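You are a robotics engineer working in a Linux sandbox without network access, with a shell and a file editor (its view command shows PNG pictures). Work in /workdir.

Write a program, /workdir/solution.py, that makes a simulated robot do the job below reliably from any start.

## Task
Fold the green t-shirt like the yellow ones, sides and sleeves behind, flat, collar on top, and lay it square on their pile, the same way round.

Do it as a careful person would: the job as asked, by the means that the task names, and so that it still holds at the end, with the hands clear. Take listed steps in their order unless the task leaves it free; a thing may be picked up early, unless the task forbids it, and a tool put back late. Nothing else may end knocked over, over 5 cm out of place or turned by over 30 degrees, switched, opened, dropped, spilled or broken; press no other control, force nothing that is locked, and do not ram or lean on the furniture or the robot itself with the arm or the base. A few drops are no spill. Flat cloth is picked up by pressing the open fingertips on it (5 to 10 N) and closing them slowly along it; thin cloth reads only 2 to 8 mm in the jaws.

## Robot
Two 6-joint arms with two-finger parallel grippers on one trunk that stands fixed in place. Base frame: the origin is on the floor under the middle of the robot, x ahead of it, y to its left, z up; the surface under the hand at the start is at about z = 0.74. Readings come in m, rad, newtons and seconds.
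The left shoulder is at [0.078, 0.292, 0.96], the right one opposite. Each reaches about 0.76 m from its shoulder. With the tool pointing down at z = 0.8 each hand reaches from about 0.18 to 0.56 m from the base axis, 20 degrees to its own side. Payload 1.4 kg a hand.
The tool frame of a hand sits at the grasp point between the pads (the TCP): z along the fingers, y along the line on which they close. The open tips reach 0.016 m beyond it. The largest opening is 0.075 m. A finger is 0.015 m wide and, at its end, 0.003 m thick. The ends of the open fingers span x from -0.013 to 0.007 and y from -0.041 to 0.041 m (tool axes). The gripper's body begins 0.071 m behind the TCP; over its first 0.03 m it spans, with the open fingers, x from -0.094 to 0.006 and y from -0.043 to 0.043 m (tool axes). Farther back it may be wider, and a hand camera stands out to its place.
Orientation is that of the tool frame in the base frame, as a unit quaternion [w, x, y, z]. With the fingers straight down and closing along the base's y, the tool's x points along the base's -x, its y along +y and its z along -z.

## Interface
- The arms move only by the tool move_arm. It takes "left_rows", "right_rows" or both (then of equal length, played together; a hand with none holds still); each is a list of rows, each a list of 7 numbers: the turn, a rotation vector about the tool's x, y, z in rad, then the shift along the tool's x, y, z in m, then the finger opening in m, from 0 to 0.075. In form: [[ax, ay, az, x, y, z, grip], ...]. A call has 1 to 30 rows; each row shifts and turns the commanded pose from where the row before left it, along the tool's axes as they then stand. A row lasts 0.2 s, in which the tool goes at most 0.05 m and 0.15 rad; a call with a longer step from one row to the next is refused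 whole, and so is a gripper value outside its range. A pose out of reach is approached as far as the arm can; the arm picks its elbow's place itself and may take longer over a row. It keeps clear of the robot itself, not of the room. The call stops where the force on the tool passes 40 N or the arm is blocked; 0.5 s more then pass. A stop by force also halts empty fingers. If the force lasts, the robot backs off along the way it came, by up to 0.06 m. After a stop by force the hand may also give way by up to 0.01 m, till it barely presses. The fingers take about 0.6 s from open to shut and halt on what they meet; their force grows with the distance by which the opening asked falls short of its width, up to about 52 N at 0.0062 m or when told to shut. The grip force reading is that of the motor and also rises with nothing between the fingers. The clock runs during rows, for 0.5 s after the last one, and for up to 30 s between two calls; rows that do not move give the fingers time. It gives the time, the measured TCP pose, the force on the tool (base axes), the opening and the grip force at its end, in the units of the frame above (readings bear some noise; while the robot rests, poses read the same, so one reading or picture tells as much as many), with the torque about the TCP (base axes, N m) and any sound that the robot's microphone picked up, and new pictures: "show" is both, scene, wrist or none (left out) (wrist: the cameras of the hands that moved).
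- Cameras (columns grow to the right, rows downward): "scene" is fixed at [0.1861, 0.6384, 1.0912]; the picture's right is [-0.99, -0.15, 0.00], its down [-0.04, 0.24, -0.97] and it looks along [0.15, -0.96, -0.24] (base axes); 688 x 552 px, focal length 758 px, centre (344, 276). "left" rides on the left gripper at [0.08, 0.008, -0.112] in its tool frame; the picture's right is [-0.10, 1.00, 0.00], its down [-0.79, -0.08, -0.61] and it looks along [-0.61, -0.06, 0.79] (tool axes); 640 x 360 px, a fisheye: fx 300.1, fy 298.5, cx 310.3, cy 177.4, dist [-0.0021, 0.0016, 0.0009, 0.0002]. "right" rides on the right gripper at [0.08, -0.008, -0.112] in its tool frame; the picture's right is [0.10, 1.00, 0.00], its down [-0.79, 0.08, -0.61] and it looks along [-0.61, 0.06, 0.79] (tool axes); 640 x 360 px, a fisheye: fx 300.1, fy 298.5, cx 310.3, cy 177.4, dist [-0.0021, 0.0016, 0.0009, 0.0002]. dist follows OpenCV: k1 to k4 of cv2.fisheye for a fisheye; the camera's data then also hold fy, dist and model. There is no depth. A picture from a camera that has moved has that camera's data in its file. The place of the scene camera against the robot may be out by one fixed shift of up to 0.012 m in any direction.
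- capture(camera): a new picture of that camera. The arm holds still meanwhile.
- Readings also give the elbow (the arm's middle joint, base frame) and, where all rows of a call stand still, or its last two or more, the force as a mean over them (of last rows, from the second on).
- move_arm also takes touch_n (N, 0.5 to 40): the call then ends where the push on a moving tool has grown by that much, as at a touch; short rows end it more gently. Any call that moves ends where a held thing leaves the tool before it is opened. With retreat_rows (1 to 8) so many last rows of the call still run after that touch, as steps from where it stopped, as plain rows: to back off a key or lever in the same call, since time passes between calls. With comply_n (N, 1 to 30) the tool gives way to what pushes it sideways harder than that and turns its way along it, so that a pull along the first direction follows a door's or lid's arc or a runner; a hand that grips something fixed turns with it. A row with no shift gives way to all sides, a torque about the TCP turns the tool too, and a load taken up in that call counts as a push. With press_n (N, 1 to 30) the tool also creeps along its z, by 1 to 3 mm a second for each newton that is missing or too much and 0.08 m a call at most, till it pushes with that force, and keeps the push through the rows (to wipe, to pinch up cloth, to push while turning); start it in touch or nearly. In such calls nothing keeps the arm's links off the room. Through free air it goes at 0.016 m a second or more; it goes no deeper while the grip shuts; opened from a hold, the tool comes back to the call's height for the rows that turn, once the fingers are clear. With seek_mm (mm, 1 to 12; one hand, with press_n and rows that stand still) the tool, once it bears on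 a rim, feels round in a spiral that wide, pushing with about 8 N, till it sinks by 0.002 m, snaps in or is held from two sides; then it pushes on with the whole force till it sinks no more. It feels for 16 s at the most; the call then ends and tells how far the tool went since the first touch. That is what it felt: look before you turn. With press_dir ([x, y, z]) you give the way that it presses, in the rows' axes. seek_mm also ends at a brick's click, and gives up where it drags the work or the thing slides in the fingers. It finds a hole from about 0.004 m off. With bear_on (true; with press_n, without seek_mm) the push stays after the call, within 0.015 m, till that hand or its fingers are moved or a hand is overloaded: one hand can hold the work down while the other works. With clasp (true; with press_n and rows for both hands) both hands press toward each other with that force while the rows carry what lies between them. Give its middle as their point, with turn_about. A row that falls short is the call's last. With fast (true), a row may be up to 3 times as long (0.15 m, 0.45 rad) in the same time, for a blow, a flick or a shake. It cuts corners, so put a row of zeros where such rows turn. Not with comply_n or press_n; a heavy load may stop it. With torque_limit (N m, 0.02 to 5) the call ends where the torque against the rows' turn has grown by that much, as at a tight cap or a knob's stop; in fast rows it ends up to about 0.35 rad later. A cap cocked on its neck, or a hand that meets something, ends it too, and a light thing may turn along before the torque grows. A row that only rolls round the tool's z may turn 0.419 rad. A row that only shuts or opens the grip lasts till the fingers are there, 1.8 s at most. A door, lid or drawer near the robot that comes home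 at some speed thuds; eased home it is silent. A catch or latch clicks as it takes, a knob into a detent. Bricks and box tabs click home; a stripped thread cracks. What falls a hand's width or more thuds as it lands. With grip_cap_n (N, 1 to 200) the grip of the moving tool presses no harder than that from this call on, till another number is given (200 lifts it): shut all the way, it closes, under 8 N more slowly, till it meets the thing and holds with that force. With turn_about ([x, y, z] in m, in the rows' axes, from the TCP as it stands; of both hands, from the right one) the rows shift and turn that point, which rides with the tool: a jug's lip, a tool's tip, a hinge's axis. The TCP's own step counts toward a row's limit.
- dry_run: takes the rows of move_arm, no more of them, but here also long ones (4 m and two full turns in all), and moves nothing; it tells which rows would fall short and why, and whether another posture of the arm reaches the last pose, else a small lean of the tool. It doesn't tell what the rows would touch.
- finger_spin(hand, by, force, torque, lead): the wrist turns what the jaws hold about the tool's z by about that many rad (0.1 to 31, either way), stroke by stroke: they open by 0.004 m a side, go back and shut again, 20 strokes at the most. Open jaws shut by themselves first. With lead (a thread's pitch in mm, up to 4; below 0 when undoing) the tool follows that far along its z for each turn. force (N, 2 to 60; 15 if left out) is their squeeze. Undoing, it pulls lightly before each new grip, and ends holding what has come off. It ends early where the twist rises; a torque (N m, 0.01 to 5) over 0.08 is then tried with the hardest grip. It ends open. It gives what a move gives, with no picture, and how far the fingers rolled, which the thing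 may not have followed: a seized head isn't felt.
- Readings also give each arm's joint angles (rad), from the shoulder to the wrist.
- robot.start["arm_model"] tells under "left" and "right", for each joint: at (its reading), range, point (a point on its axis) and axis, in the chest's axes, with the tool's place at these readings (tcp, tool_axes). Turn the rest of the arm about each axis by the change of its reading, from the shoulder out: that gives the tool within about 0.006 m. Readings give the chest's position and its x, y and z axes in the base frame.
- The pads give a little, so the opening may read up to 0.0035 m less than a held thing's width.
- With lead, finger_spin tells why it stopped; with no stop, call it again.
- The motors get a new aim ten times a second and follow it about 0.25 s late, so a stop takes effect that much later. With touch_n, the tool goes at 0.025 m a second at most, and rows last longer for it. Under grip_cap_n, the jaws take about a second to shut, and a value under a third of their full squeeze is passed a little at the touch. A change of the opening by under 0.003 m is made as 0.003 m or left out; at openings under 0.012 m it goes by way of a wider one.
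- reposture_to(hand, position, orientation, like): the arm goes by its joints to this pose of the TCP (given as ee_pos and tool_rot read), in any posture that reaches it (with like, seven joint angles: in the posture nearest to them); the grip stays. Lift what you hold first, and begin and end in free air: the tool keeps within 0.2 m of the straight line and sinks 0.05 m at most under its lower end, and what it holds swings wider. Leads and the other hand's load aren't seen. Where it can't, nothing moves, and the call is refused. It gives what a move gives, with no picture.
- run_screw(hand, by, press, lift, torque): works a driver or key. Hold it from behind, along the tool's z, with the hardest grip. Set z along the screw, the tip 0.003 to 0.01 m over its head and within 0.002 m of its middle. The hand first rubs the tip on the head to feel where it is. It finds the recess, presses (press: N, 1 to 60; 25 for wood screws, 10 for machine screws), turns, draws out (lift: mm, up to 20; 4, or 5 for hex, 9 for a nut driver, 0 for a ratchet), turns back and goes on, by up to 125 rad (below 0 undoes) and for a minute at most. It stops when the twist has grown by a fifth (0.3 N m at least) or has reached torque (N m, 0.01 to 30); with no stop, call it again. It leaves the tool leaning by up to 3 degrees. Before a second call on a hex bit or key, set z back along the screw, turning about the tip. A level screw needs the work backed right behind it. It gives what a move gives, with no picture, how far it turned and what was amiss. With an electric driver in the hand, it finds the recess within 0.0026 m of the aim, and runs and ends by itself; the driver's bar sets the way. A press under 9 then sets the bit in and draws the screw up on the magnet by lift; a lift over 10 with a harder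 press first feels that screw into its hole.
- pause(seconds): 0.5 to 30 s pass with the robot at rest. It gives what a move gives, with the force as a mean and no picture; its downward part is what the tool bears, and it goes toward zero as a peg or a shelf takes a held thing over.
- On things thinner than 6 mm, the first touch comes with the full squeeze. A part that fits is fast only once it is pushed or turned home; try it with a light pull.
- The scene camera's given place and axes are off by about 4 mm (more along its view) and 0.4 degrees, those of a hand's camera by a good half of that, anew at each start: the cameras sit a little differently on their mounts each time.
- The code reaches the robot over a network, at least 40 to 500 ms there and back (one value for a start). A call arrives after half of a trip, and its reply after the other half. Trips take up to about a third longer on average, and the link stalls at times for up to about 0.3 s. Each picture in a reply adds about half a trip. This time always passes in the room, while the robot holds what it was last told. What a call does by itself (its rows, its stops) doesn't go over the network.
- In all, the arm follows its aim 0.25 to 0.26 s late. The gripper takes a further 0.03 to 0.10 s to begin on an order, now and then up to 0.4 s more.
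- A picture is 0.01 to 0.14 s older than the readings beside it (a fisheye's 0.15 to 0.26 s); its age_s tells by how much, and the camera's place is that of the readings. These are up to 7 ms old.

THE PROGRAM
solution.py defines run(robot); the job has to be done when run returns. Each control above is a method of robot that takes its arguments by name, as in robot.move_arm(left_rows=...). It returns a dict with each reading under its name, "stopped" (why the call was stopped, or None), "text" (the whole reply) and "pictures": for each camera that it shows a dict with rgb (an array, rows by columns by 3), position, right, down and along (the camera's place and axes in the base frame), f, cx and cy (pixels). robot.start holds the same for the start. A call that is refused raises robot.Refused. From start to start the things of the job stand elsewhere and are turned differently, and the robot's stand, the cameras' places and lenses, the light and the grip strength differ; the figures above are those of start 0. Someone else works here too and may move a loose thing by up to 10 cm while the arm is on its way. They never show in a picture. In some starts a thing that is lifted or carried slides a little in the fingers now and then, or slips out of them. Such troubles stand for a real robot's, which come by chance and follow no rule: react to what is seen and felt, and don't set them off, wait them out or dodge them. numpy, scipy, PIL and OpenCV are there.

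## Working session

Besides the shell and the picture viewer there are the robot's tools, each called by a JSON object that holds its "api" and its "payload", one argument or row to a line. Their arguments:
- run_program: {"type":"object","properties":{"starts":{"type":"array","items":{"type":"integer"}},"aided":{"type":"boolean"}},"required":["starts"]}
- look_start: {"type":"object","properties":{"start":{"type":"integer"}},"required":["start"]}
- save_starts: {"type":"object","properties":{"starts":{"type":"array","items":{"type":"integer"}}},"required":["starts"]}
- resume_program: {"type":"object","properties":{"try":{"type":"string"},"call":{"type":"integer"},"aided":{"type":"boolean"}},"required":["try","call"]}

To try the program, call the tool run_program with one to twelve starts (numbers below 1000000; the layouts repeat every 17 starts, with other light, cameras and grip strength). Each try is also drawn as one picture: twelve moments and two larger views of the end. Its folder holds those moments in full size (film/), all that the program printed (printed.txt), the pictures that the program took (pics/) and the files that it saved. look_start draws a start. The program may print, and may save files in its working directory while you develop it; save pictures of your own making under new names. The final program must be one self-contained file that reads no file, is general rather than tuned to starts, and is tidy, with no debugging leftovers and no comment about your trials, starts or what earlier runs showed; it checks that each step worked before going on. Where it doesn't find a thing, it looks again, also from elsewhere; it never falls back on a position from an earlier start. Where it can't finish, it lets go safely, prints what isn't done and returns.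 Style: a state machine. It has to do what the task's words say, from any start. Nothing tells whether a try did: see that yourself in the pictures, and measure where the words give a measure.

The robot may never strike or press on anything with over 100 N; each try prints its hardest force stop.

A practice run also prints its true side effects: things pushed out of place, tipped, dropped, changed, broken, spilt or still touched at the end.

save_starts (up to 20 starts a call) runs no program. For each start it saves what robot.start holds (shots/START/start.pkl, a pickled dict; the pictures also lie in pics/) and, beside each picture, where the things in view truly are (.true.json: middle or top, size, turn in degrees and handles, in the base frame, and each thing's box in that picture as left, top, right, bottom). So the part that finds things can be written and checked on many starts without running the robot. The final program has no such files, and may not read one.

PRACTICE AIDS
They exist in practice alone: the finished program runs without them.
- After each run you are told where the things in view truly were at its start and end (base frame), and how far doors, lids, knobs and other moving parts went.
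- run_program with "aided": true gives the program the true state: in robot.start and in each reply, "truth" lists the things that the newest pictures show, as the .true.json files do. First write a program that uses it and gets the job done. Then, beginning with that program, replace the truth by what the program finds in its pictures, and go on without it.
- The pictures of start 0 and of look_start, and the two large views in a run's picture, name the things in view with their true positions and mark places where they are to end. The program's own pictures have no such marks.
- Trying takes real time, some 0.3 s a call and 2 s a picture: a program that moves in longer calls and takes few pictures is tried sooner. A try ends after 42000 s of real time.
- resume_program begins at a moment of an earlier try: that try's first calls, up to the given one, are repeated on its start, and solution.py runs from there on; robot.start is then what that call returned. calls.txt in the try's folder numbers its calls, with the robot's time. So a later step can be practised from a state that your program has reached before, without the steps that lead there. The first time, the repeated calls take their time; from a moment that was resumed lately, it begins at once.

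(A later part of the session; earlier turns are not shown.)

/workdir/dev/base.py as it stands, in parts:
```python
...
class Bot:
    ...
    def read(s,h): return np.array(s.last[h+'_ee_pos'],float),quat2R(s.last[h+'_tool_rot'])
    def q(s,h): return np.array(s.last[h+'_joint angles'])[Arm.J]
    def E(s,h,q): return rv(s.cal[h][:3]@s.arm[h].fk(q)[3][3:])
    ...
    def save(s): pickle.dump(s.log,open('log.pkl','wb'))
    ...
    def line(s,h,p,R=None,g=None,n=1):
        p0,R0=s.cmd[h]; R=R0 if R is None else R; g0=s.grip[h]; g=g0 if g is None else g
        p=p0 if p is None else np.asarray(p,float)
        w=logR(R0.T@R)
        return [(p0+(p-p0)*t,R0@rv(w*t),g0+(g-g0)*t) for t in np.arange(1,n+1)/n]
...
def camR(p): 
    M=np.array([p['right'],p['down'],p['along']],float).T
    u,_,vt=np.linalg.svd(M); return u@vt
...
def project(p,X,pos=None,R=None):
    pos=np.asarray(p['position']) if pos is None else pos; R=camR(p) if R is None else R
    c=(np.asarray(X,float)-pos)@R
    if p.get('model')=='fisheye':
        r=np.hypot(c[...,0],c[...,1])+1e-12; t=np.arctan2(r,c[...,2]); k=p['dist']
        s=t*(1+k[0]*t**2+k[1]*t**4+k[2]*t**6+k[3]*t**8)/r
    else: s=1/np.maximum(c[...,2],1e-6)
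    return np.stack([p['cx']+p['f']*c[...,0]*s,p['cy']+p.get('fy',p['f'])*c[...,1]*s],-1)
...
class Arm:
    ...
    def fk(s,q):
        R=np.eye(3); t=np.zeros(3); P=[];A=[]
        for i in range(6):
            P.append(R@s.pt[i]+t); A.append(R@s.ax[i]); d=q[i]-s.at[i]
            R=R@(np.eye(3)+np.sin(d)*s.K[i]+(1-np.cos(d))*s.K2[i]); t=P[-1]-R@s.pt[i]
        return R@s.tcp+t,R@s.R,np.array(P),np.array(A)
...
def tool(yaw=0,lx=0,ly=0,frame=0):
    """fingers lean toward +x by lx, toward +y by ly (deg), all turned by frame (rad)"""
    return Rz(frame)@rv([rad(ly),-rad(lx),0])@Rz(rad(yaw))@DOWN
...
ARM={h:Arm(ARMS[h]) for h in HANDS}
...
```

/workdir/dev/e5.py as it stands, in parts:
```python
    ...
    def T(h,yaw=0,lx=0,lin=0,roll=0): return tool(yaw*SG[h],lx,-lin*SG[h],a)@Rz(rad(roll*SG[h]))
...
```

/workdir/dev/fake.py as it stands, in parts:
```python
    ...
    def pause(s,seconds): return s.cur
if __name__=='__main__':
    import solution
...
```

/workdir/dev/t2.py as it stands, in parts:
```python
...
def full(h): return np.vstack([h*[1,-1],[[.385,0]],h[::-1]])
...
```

View /workdir/dev/v.png

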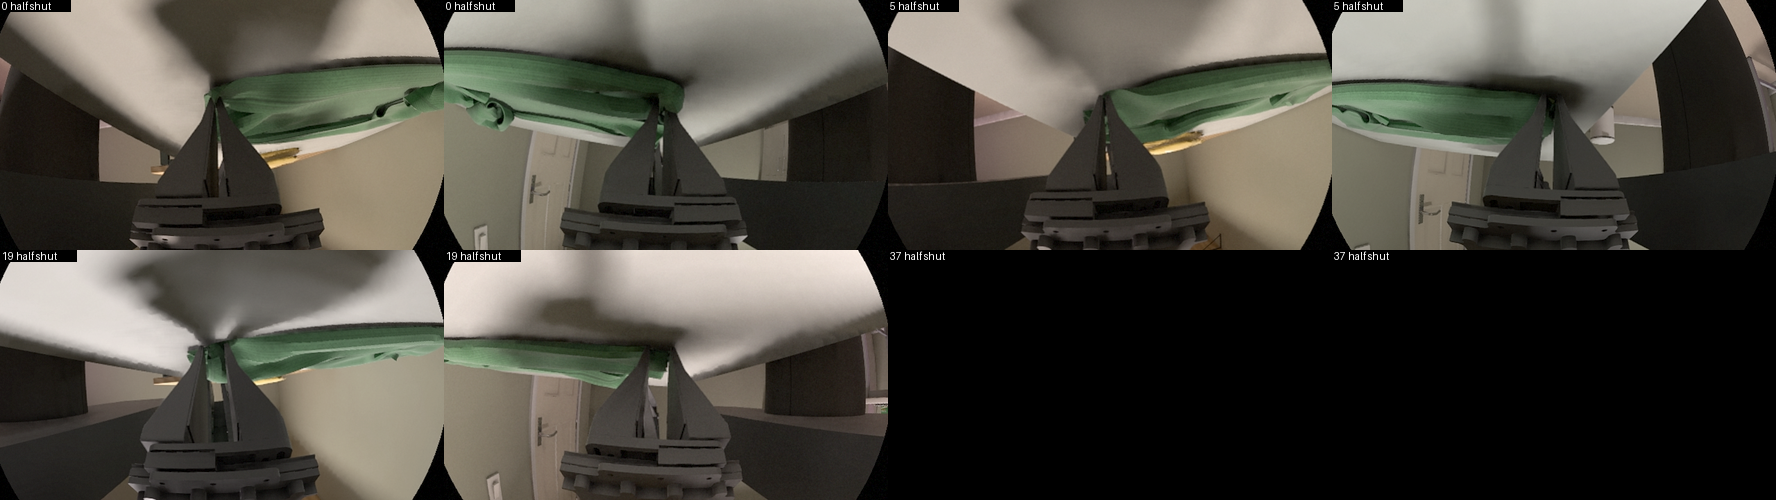

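```bash
mkdir -p /workdir/src; cd /workdir/src; cat > a_motion.py <<'E'
"""Fold the green t-shirt and lay it on the pile of yellow ones."""
import cv2
import numpy as np
from scipy.optimize import least_squares
from scipy.spatial.transform import Rotation

HANDS = ("left", "right")
SIDE = {"left": 1, "right": -1}
OTHER = {"left": "right", "right": "left"}
TABLE = 0.740
UP = np.array([0.0, 0.0, 1.0])


class Failed(Exception):
    """A step did not work."""


# ------------------------------------------------------------------ poses
# A pose is (x, y, z, heading, tilt, lean): the place of the fingertips and three angles in degrees.
# At zero angles the fingers point down and close along y. The heading turns them about the vertical,
# the tilt points them along the line on which they close, and the lean points them across that line.

DOWN = np.diag([-1.0, 1.0, -1.0])
TIP = np.array([-0.003, 0.0, 0.016])


def turn(vector):
    return Rotation.from_rotvec(vector).as_matrix()


def turn_vector(matrix):
    return Rotation.from_matrix(matrix).as_rotvec()


def to_frames(poses):
    """TCP places and tool axes of poses."""
    poses = np.atleast_2d(poses)
    axes = Rotation.from_euler("ZXY", poses[:, 3:6] * [1, 1, -1], degrees=True).as_matrix() @ DOWN
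    return poses[:, :3] - axes @ TIP, axes


def to_pose(place, axes):
    angles = Rotation.from_matrix(axes @ DOWN).as_euler("ZXY", degrees=True) * [1, 1, -1]
    return np.r_[place + axes @ TIP, angles]


def blend(knots, count):
    """count evenly spread samples of the polyline through knots."""
    knots = np.asarray(knots, float)
    at = np.linspace(0, len(knots) - 1, count)
    return np.maximum(0, 1 - abs(at[:, None] - np.arange(len(knots)))) @ knots


def raised(pose, by):
    return np.asarray(pose, float) + [0, 0, by, 0, 0, 0]


# ------------------------------------------------------------------ arms

# Balls that cover the hand (x, y, z, radius in the tool frame): fingers, body, wrist, camera.
HAND_BALLS = np.array([
    [-.010, 0, -.020, .022], [-.020, 0, -.055, .036], [-.055, 0, -.060, .034], [-.082, 0, -.068, .028],
    [-.044, 0, -.088, .040], [-.044, 0, -.125, .036], [-.044, 0, -.166, .040],
    [.020, 0, -.112, .008], [.050, 0, -.112, .008], [.085, 0, -.118, .018]])
RADII = np.r_[HAND_BALLS[:, 3], 0.042, [0.034] * 7, [0.04] * 5]
BEAM = np.array([0.14, 0.85])     # front and top of the beam that carries the arms


class Arm:
    """Kinematics of one arm, the error of its readings, and what it was last told."""

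    USED = [0, 1, 3, 4, 5, 6]

    def __init__(self, model, chest):
        self.zero = np.array(model["at"])[self.USED]
        self.limits = np.array(model["range"])[self.USED]
        self.points = np.array(model["point"])[self.USED] + chest
        axes = np.array(model["axis"])[self.USED]
        self.axes = axes / np.linalg.norm(axes, axis=1, keepdims=True)
        self.tcp = np.array(model["tcp"]) + chest
        self.tool = Rotation.from_matrix(np.array(model["tool_axes"]).T).as_matrix()
        (place,), (tool,), (joints,) = self.forward(np.array([[0, 0, 0, 0, np.pi / 2, 0]]))
        self.side = -np.sign(self.axes[0, 2])
        self.foot = joints[0, :2]
        self.shoulder = np.array([joints[1, 0] - joints[0, 0], joints[1, 2]])
        forearm = joints[3] - joints[2]
        self.lengths = np.linalg.norm(joints[2] - joints[1]), np.linalg.norm(forearm), joints[4, 2] - joints[3, 2]
        self.kink = np.arctan2(forearm[0], forearm[2])
        self.wrist_to_tcp = tool.T @ (place - joints[3] - self.lengths[2] * UP)
        self.error = np.zeros(6)      # offsets of the three wrist joints, then a shift of the TCP
        self.place = self.frame = self.grip = None

    def forward(self, q):
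        """TCP places, tool axes and joint places at the joint angles q (one set in each row)."""
        frame, shift, joints = np.tile(np.eye(3), (len(q), 1, 1)), np.zeros((len(q), 3)), []
        for i in range(6):
            joints.append(frame @ self.points[i] + shift)
            frame = frame @ turn(np.outer(q[:, i] - self.zero[i], self.axes[i]))
            shift = joints[-1] - frame @ self.points[i]
        return frame @ self.tcp + shift, frame @ self.tool, np.stack(joints, 1)

    def inverse(self, place, frame):
        """Joint angles, their margins to the limits (negative: out of reach), and the balls' middles."""
        upper, fore, last = self.lengths
        wrist = place - frame @ self.wrist_to_tcp
        flat = wrist[:, :2] - self.foot
        radius = np.linalg.norm(flat, axis=1)
        out = np.c_[flat / radius[:, None], 0 * radius]
        across = np.cross(UP, out)

        def ray(pitch):
            return np.sin(pitch)[:, None] * out + np.cos(pitch)[:, None] * UP

        fingers = frame[:, :, 2]
        pitch = np.arctan2((fingers * out).sum(1), fingers[:, 2]) % (2 * np.pi)
        span = np.c_[radius - last * np.sin(pitch), wrist[:, 2] - last * np.cos(pitch)] - self.shoulder
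        stretch = ((span ** 2).sum(1) - upper ** 2 - fore ** 2) / (2 * upper * fore)
        bend = np.arccos(np.clip(stretch, -1, 1))
        lift = np.arctan2(*span.T) - np.arctan2(fore * np.sin(bend), upper + fore * np.cos(bend))
        motor = ray(pitch - np.pi / 2)
        roll = np.einsum("ni,nij->nj", motor, frame)
        q = np.c_[-self.side * np.arctan2(flat[:, 1], flat[:, 0]), lift, bend - self.kink,
                  pitch - lift - bend + self.kink,
                  np.pi / 2 + self.side * np.arcsin(np.clip((fingers * across).sum(1), -1, 1)),
                  np.arctan2(-self.side * roll[:, 1], -roll[:, 0])]
        margins = np.c_[np.minimum(q - self.limits[:, 0], self.limits[:, 1] - q), 1.0 - stretch]
        shoulder = np.r_[self.foot, self.shoulder[1]] + self.shoulder[0] * out
        elbow = shoulder + upper * ray(lift)
        balls = np.concatenate([
            place[:, None] + HAND_BALLS[:, :3] @ frame.transpose(0, 2, 1),
            (wrist + 0.055 * motor)[:, None],
            np.linspace(elbow + 0.06 * ray(lift + q[:, 2] - np.pi / 2), wrist - last * ray(pitch), 7, axis=1),
            np.linspace(shoulder, elbow, 5, axis=1)], axis=1)
        return q, margins, balls

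    def wrist_axes(self, q, frame):
        """Axes of the three wrist joints, as rows."""
        azimuth, pitch = -self.side * q[:, 0], q[:, 1:4].sum(1)
        c, s = np.cos(azimuth), np.sin(azimuth)
        return np.stack([np.c_[-s, c, 0 * c], np.c_[-np.cos(pitch) * c, -np.cos(pitch) * s, np.sin(pitch)],
                         frame[:, :, 2]], 1)

    def as_read(self, poses):
        """What the readings show when the hand truly is at these poses."""
        place, frame = to_frames(poses)
        axes = self.wrist_axes(self.inverse(place, frame)[0], frame)
        return place - self.error[3:], turn(-self.error[:3] @ axes) @ frame

    def as_true(self, place, frame, error=None):
        """Where the hand truly is when the readings show this place and frame."""
        error = self.error if error is None else error
        axes = self.wrist_axes(self.inverse(place[None], frame[None])[0], frame[None])[0]
        return place + error[3:], turn(error[:3] @ axes) @ frame


class Body:
    """Plans and plays the motions of both arms."""

    def __init__(self, robot):
        self.robot = robot
        self.reply = robot.start
        chest = np.array(robot.start["chest position"])
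        self.arms = {hand: Arm(robot.start["arm_model"][hand], chest) for hand in HANDS}
        self.pile = None
        for hand, arm in self.arms.items():
            arm.place, arm.frame = self.reading(hand)
            arm.grip = 0.075

    def reading(self, hand):
        w, x, y, z = self.reply[hand + "_tool_rot"]
        return np.array(self.reply[hand + "_ee_pos"], float), Rotation.from_quat([x, y, z, w]).as_matrix()

    def pose(self, hand):
        return to_pose(*self.arms[hand].as_true(*self.reading(hand)))

    def holds(self, hand):
        return self.reply[hand + "_gripper_width"] > 0.0007

    # Planning

    def shortfalls(self, frames):
        """By how much (m) motions lack reach, or room from the robot itself, the table and the pile."""
        balls, lacks = {}, []
        for hand, arm in self.arms.items():
            _, margins, balls[hand] = arm.inverse(*frames.get(hand, (arm.place[None], arm.frame[None])))
            if hand not in frames:
                continue
            near, radii = balls[hand][:, :11], RADII[:11]
            beyond = near[..., ::2] - BEAM
            beam = np.linalg.norm(np.maximum(beyond, 0), axis=-1) + np.minimum(beyond.max(-1), 0)
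            lacks += [0.15 * (0.13 - margins), 0.034 + radii - beam, TABLE + 0.012 + radii[3:] - near[:, 3:, 2]]
            if self.pile is not None:
                lacks.append(0.012 + radii[2:] - self.pile.distance(near[:, 2:]))
        apart = np.linalg.norm(balls["left"][:, :, None] - balls["right"][:, None], axis=-1)
        lacks.append((0.03 + RADII[:, None] + RADII - apart).max(2))
        return np.maximum(0, np.concatenate([lack.ravel() for lack in lacks]))

    def plan(self, wishes, leeway):
        """Bend the angles of the wished paths as little as makes them possible.

        leeway gives, for knots along a path, the degrees of heading, tilt and lean that are cheap to give.
        Returns the paths and their cost, which is infinite where they are still not possible."""
        hands = list(wishes)
        count = len(wishes[hands[0]])
        leeway = np.array(leeway, float)

        def paths(x):
            knots = x.reshape(len(hands), -1, 3) * leeway
            return {hand: wishes[hand] + np.c_[np.zeros((count, 3)), blend(knot, count)]
                    for hand, knot in zip(hands, knots)}

        def lacks(x):
            return self.shortfalls({hand: self.arms[hand].as_read(path) for hand, path in paths(x).items()})

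        def residuals(x):
            changes = np.diff(x.reshape(len(hands), -1, 3) * leeway, axis=1) / 20
            return np.r_[x, changes.ravel(), lacks(x) / 0.002]

        fit = least_squares(residuals, np.zeros(len(hands) * leeway.size), max_nfev=25, ftol=1e-2)
        return paths(fit.x), 2 * fit.cost if lacks(fit.x).max() < 0.008 else np.inf
E
cd ../dev; cat > p1.py <<'E'
import sys,pickle,time,json; sys.path.insert(0,'/workdir/src')
from a_motion import *
import base
np.set_printoptions(precision=3,suppress=True,linewidth=170)
class R: start=pickle.load(open('/workdir/shots/0/start.pkl','rb'))
b=Body(R)
for h in HANDS:
    p,F=b.reading(h); print(b.arms[h].inverse(p[None],F[None])[0],R.start[h+'_joint angles']); q=b.arms[h].inverse(p[None],F[None])[0]; print(b.arms[h].wrist_axes(q,F[None])[0].round(2).tolist(),base.ARM[h].fk(q[0])[3][3:].round(2).tolist())
def arc(a,c,height,n=13,e=1.4):
    t=np.linspace(0,1,n); s=0.5*t+0.25*(1-np.cos(np.pi*t)); P=a+np.outer(s,c-a); P[:,2]+=height*(1-abs(2*s-1)**e)**(1/e); return P
def side(o,a,h,flip):
    s=SIDE[h]; F=turn([0,0,np.radians(a)])[:2,:2]
    S=lambda u,v,z,*ang: np.r_[o+F@[u,s*v],TABLE+z,a+s*ang[0],s*ang[1],ang[2]]
    return {h:arc(S(.283,.224,0,30,0,5),S(.288,-.02,.018,-20,-20,10),.10),OTHER[h]:arc(S(.022,.146,0,160*flip,0,0),S(.022,.05,.014,160*flip,-30*(1-2*flip),0),.035)}
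def half(o,a,lean=25):
    F=turn([0,0,np.radians(a)])[:2,:2]; W={}
    for h in HANDS:
        s=SIDE[h]; S=lambda u,v,z,*ang: np.r_[o+F@[u,s*v],TABLE+z,a+s*ang[0],s*ang[1],ang[2]]
        W[h]=arc(S(.005,.06,0,-90,0,lean),S(.35,.06,.03,-90,20,lean),.15)
    return W
LAY=[(.188,-.013,5),(.23,-.044,13),(.239,-.009,6.5),(.249,-.016,11),(.202,.026,-4),(.262,-.10,5),(.231,.009,-7),(.254,-.024,25),(.288,-.123,10),(.326,.09,11),(.378,.018,27),(.271,-.13,9),(.244,-.077,5),(.303,-.082,15),(.223,.056,-13),(.214,.028,-4),(.308,-.032,6)]
if __name__=='__main__':
  for k,(x,y,a) in enumerate(LAY):
    t=time.time(); s=f'{k} {x} {y} {a}'
    for W in [side([x,y],a,h,f) for h in ('right','left') for f in (0,1)]+[half([x,y],a)]:
        P,c=b.plan(W,[[15,1.5,20],[25,20,25],[20,15,25]]); s+=f' | {c:.0f}'
        if c<99: s+=' '+' '.join(str((P[h]-W[h])[0,3::2].round().astype(int).tolist()).replace(' ','') for h in P)
    print(s,f't={time.time()-t:.1f}')
E
python p1.py
```

```text
[[0.389 0.394 1.459 1.283 1.578 0.381]] [0.389, 0.393, 0.0, 1.461, 1.281, 1.576, 0.379]
[[0.38, 0.93, 0.0], [0.93, -0.38, 0.01], [0.01, 0.0, -1.0]] [[0.38, 0.93, -0.0], [0.93, -0.38, 0.01], [-0.01, -0.0, 1.0]]
[[0.529 0.255 1.645 1.234 1.563 0.519]] [0.529, 0.257, 0.0, 1.646, 1.234, 1.562, 0.518]
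[[-0.5, 0.86, 0.0], [0.86, 0.5, 0.01], [0.0, 0.01, -1.0]] [[-0.5, 0.86, -0.0], [-0.86, -0.51, -0.01], [0.0, 0.01, -1.0]]
0 0.188 -0.013 5 | 2 [-7,-5] [1,-14] | 7 [0,1] [23,27] | 8 [22,7] [0,-20] | 26 [10,4] [-43,46] | 30 [-36,21] [17,21] t=1.8
1 0.23 -0.044 13 | 15 [1,2] [16,4] | 8 [0,1] [5,18] | 3 [12,-13] [5,-15] | 7 [0,-6] [-6,35] | 1 [-2,10] [0,10] t=1.4
2 0.239 -0.009 6.5 | 4 [1,0] [5,0] | 8 [0,-1] [10,5] | 3 [1,-3] [0,-8] | 3 [-1,0] [-5,21] | 1 [-1,10] [1,10] t=1.5
3 0.249 -0.016 11 | 27 [2,5] [4,4] | 9 [0,19] [-4,-8] | 1 [4,-5] [2,-9] | 3 [-1,0] [-9,22] | 1 [-1,10] [1,10] t=1.7
4 0.202 0.026 -4 | 4 [-9,-13] [-4,-16] | 10 [0,-1] [25,36] | 3 [0,-5] [-10,-11] | 6 [-1,0] [-21,20] | 4 [-3,5] [17,20] t=1.5
5 0.262 -0.1 5 | 33 [13,6] [-45,27] | 43 [1,6] [-30,-16] | 3 [1,4] [1,-1] | 3 [2,-3] [-2,5] | 1 [-1,10] [1,10] t=1.6
6 0.231 0.009 -7 | 2 [-4,-9] [2,-11] | 4 [1,1] [5,26] | 2 [1,3] [1,-1] | 5 [1,1] [-5,0] | 1 [-1,10] [1,10] t=1.5
7 0.254 -0.024 25 | inf | 37 [7,23] [1,15] | 4 [1,-20] [-7,-16] | 9 [0,-8] [-19,38] | 3 [-9,9] [1,11] t=1.7
8 0.288 -0.123 10 | 96 [-2,11] [47,-28] | 114 | 2 [4,-5] [1,4] | 2 [2,5] [1,-3] | 1 [0,9] [0,10] t=1.4
9 0.326 0.09 11 | 35 [7,32] [26,16] | 14 [5,35] [-1,-7] | 12 [-7,1] [18,32] | 19 [-7,1] [13,-26] | 8 [0,8] [-1,11] t=1.9
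10 0.378 0.018 27 | inf | inf | 2 [1,2] [1,13] | 3 [1,2] [-10,-10] | inf t=1.4
11 0.271 -0.13 9 | 101 | 42 [-7,8] [38,43] | 1 [2,3] [1,-1] | 2 [3,2] [0,7] | 1 [-1,9] [1,10] t=1.4
12 0.244 -0.077 5 | 20 [-6,-2] [40,-17] | 37 [4,10] [-26,0] | 1 [0,0] [2,-6] | 3 [-2,1] [-7,15] | 1 [-1,10] [1,10] t=1.6
13 0.303 -0.082 15 | 47 [-21,23] [45,-27] | 30 [-7,20] [37,34] | 1 [-1,-3] [0,1] | 1 [1,3] [0,-4] | 2 [0,10] [0,10] t=1.4
14 0.223 0.056 -13 | 4 [-13,-15] [-6,-17] | 9 [3,-7] [20,38] | 10 [0,1] [-22,-6] | 12 [-4,9] [21,2] | 2 [0,14] [7,6] t=1.5
15 0.214 0.028 -4 | 2 [-5,-12] [-2,-13] | 5 [0,-1] [7,30] | 6 [-3,0] [-11,-8] | 4 [-1,1] [-10,16] | 1 [0,10] [2,10] t=2.1
16 0.308 -0.032 6 | 9 [0,15] [-8,23] | 20 [23,13] [-21,-7] | 2 [1,5] [1,2] | 3 [-2,4] [-2,0] | 1 [0,10] [0,10] t=2.9
```

```bash
cd /workdir/dev; cat > p2.py <<'E'
from p1 import *
LW=[[15,1.5,20],[25,20,25],[20,15,25]]
for a in (0,10,20):
  for x in (.2,.23,.26,.29):
    s=f'a={a} x={x}: '
    for y in (-.04,0,.04,.08,.12):
        c=[min(b.plan(side([x,y],a,h,f),LW)[1] for f in (0,1)) for h in ('right','left')]+[b.plan(half([x,y],a),LW)[1]]
        s+=f' y={y}: '+'/'.join(f'{v:.0f}' for v in c).ljust(10)
    print(s,flush=True)
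E
OMP_NUM_THREADS=1 python p2.py
```

```text
[[0.389 0.394 1.459 1.283 1.578 0.381]] [0.389, 0.393, 0.0, 1.461, 1.281, 1.576, 0.379]
[[0.38, 0.93, 0.0], [0.93, -0.38, 0.01], [0.01, 0.0, -1.0]] [[0.38, 0.93, -0.0], [0.93, -0.38, 0.01], [-0.01, -0.0, 1.0]]
[[0.529 0.255 1.645 1.234 1.563 0.519]] [0.529, 0.257, 0.0, 1.646, 1.234, 1.562, 0.518]
[[-0.5, 0.86, 0.0], [0.86, 0.5, 0.01], [0.0, 0.01, -1.0]] [[-0.5, 0.86, -0.0], [-0.86, -0.51, -0.01], [0.0, 0.01, -1.0]]
a=0 x=0.2:  y=-0.04: 6/7/4      y=0: 3/3/4      y=0.04: 3/7/4      y=0.08: 3/9/4      y=0.12: 5/25/4    
a=0 x=0.23:  y=-0.04: 4/4/1      y=0: 1/3/1      y=0.04: 1/3/1      y=0.08: 3/11/1     y=0.12: 4/29/1    
a=0 x=0.26:  y=-0.04: 6/4/1      y=0: 1/3/1      y=0.04: 2/8/1      y=0.08: 3/34/1     y=0.12: 4/29/1    
a=0 x=0.29:  y=-0.04: 8/3/1      y=0: 3/3/1      y=0.04: 6/6/1      y=0.08: 3/12/1     y=0.12: 5/20/6    
a=10 x=0.2:  y=-0.04: 3/6/13     y=0: 3/13/13    y=0.04: 5/9/13     y=0.08: 5/16/13    y=0.12: 6/28/14   
a=10 x=0.23:  y=-0.04: 7/3/1      y=0: 10/5/1     y=0.04: 5/7/1      y=0.08: 5/13/1     y=0.12: 11/22/1   
a=10 x=0.26:  y=-0.04: 14/1/1     y=0: 7/2/2      y=0.04: 7/6/1      y=0.08: 6/35/2     y=0.12: 8/29/4    
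a=10 x=0.29:  y=-0.04: 18/1/1     y=0: 13/2/1     y=0.04: 8/3/2      y=0.08: 16/13/4    y=0.12: 10/20/6   
a=20 x=0.2:  y=-0.04: 8/13/45    y=0: 7/14/45    y=0.04: 8/20/47    y=0.08: 7/43/46    y=0.12: 8/79/47   
a=20 x=0.23:  y=-0.04: 19/4/2     y=0: 28/7/2     y=0.04: 14/13/3    y=0.08: 14/23/3    y=0.12: 11/26/6   
a=20 x=0.26:  y=-0.04: 27/2/1     y=0: 28/4/2     y=0.04: inf/7/3    y=0.08: 14/16/5    y=0.12: 13/28/7   
a=20 x=0.29:  y=-0.04: 19/0/2     y=0: 65/1/3     y=0.04: 19/5/4     y=0.08: 17/14/7    y=0.12: 38/18/16  
```

```bash
cd /workdir/dev; cat > p3.py <<'E'
from p1 import *
from PIL import Image
ims=[]
for pose in ([.34,.11,.945,0,0,-7],[.40,.15,.94,-80,5,-5],[.42,.13,.97,-80,12,0],[.44,.15,1.0,-75,15,3],[.5,.1,.97,-75,20,0],[.42,.12,1.02,-45,12,10]):
    pose=np.array(pose); P={'left':pose,'right':pose*[1,-1,1,-1,-1,1]}
    fr={h:b.arms[h].as_read(P[h]) for h in HANDS}; print(pose,b.shortfalls(fr).max(),b.arms['left'].inverse(*fr['left'])[:2])
    p=R.start['pictures']['left']; p0,F0=b.reading('left'); cp=F0.T@(p['position']-p0); cR=F0.T@base.camR(p)
    pl,F=fr['left'][0][0],fr['left'][1][0]; im=p['rgb'].copy(); print('cam',pl+F@cp)
    for poly,c in ((base.POLY,(255,0,0)),(np.array([[0,-.09],[.39,-.09],[.39,.09],[0,.09]]),(0,0,255)),(np.array([[.19,-.09],[.39,-.09],[.39,.09],[.19,.09]]),(0,255,255))):
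        Q=blend(np.r_[poly,poly[:1]],len(poly)*10+1)+[.235,0]; uv=base.project(p,np.c_[Q,np.full(len(Q),.742)],pl+F@cp,F@cR)
        cv2.polylines(im,[uv.astype(np.int32)],True,c,1)
    ims.append(im)
Image.fromarray(np.vstack([np.hstack(ims[:3]),np.hstack(ims[3:])])).resize((1500,562)).save('v.png')
E
python p3.py | tail -12
```

```text
[ 0.34   0.11   0.945  0.     0.    -7.   ] 0.006843247057440221 (array([[0.506, 0.505, 1.292, 1.452, 1.512, 0.503]]), array([[2.513, 1.555, 1.257, 0.084, 1.477, 1.556, 0.504]]))
cam [0.273 0.117 1.081]
[  0.4    0.15   0.94 -80.     5.    -5.  ] 0.0 (array([[ 0.558,  0.478,  1.344,  1.313,  1.694, -0.835]]), array([[2.462, 1.581, 1.31 , 0.223, 1.413, 1.224, 0.55 ]]))
cam [0.383 0.22  1.074]
[  0.42   0.13   0.97 -80.    12.     0.  ] 0.0076110498639823665 (array([[ 0.582,  0.439,  1.283,  1.267,  1.714, -0.825]]), array([[2.437, 1.621, 1.248, 0.269, 1.393, 1.234, 0.496]]))
cam [0.387 0.209 1.096]
[  0.44   0.15   1.   -75.    15.     3.  ] 0.0 (array([[ 0.513,  0.424,  1.189,  1.303,  1.715, -0.819]]), array([[2.506, 1.635, 1.154, 0.233, 1.392, 1.241, 0.418]]))
cam [0.393 0.23  1.12 ]
[  0.5    0.1    0.97 -75.    20.     0.  ] 0.08400967603196971 (array([[ 0.58 ,  0.78 ,  0.768,  1.356,  1.829, -0.76 ]]), array([[2.439, 1.28 , 0.733, 0.18 , 1.278, 1.3  , 0.136]]))
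cam [0.443 0.171 1.092]
[  0.42   0.12   1.02 -45.    12.    10.  ] 0.00608293410272896 (array([[ 0.563,  0.498,  0.978,  1.446,  1.733, -0.259]]), array([[2.456, 1.562, 0.943, 0.089, 1.374, 1.801, 0.26 ]]))
cam [0.335 0.183 1.13 ]
```

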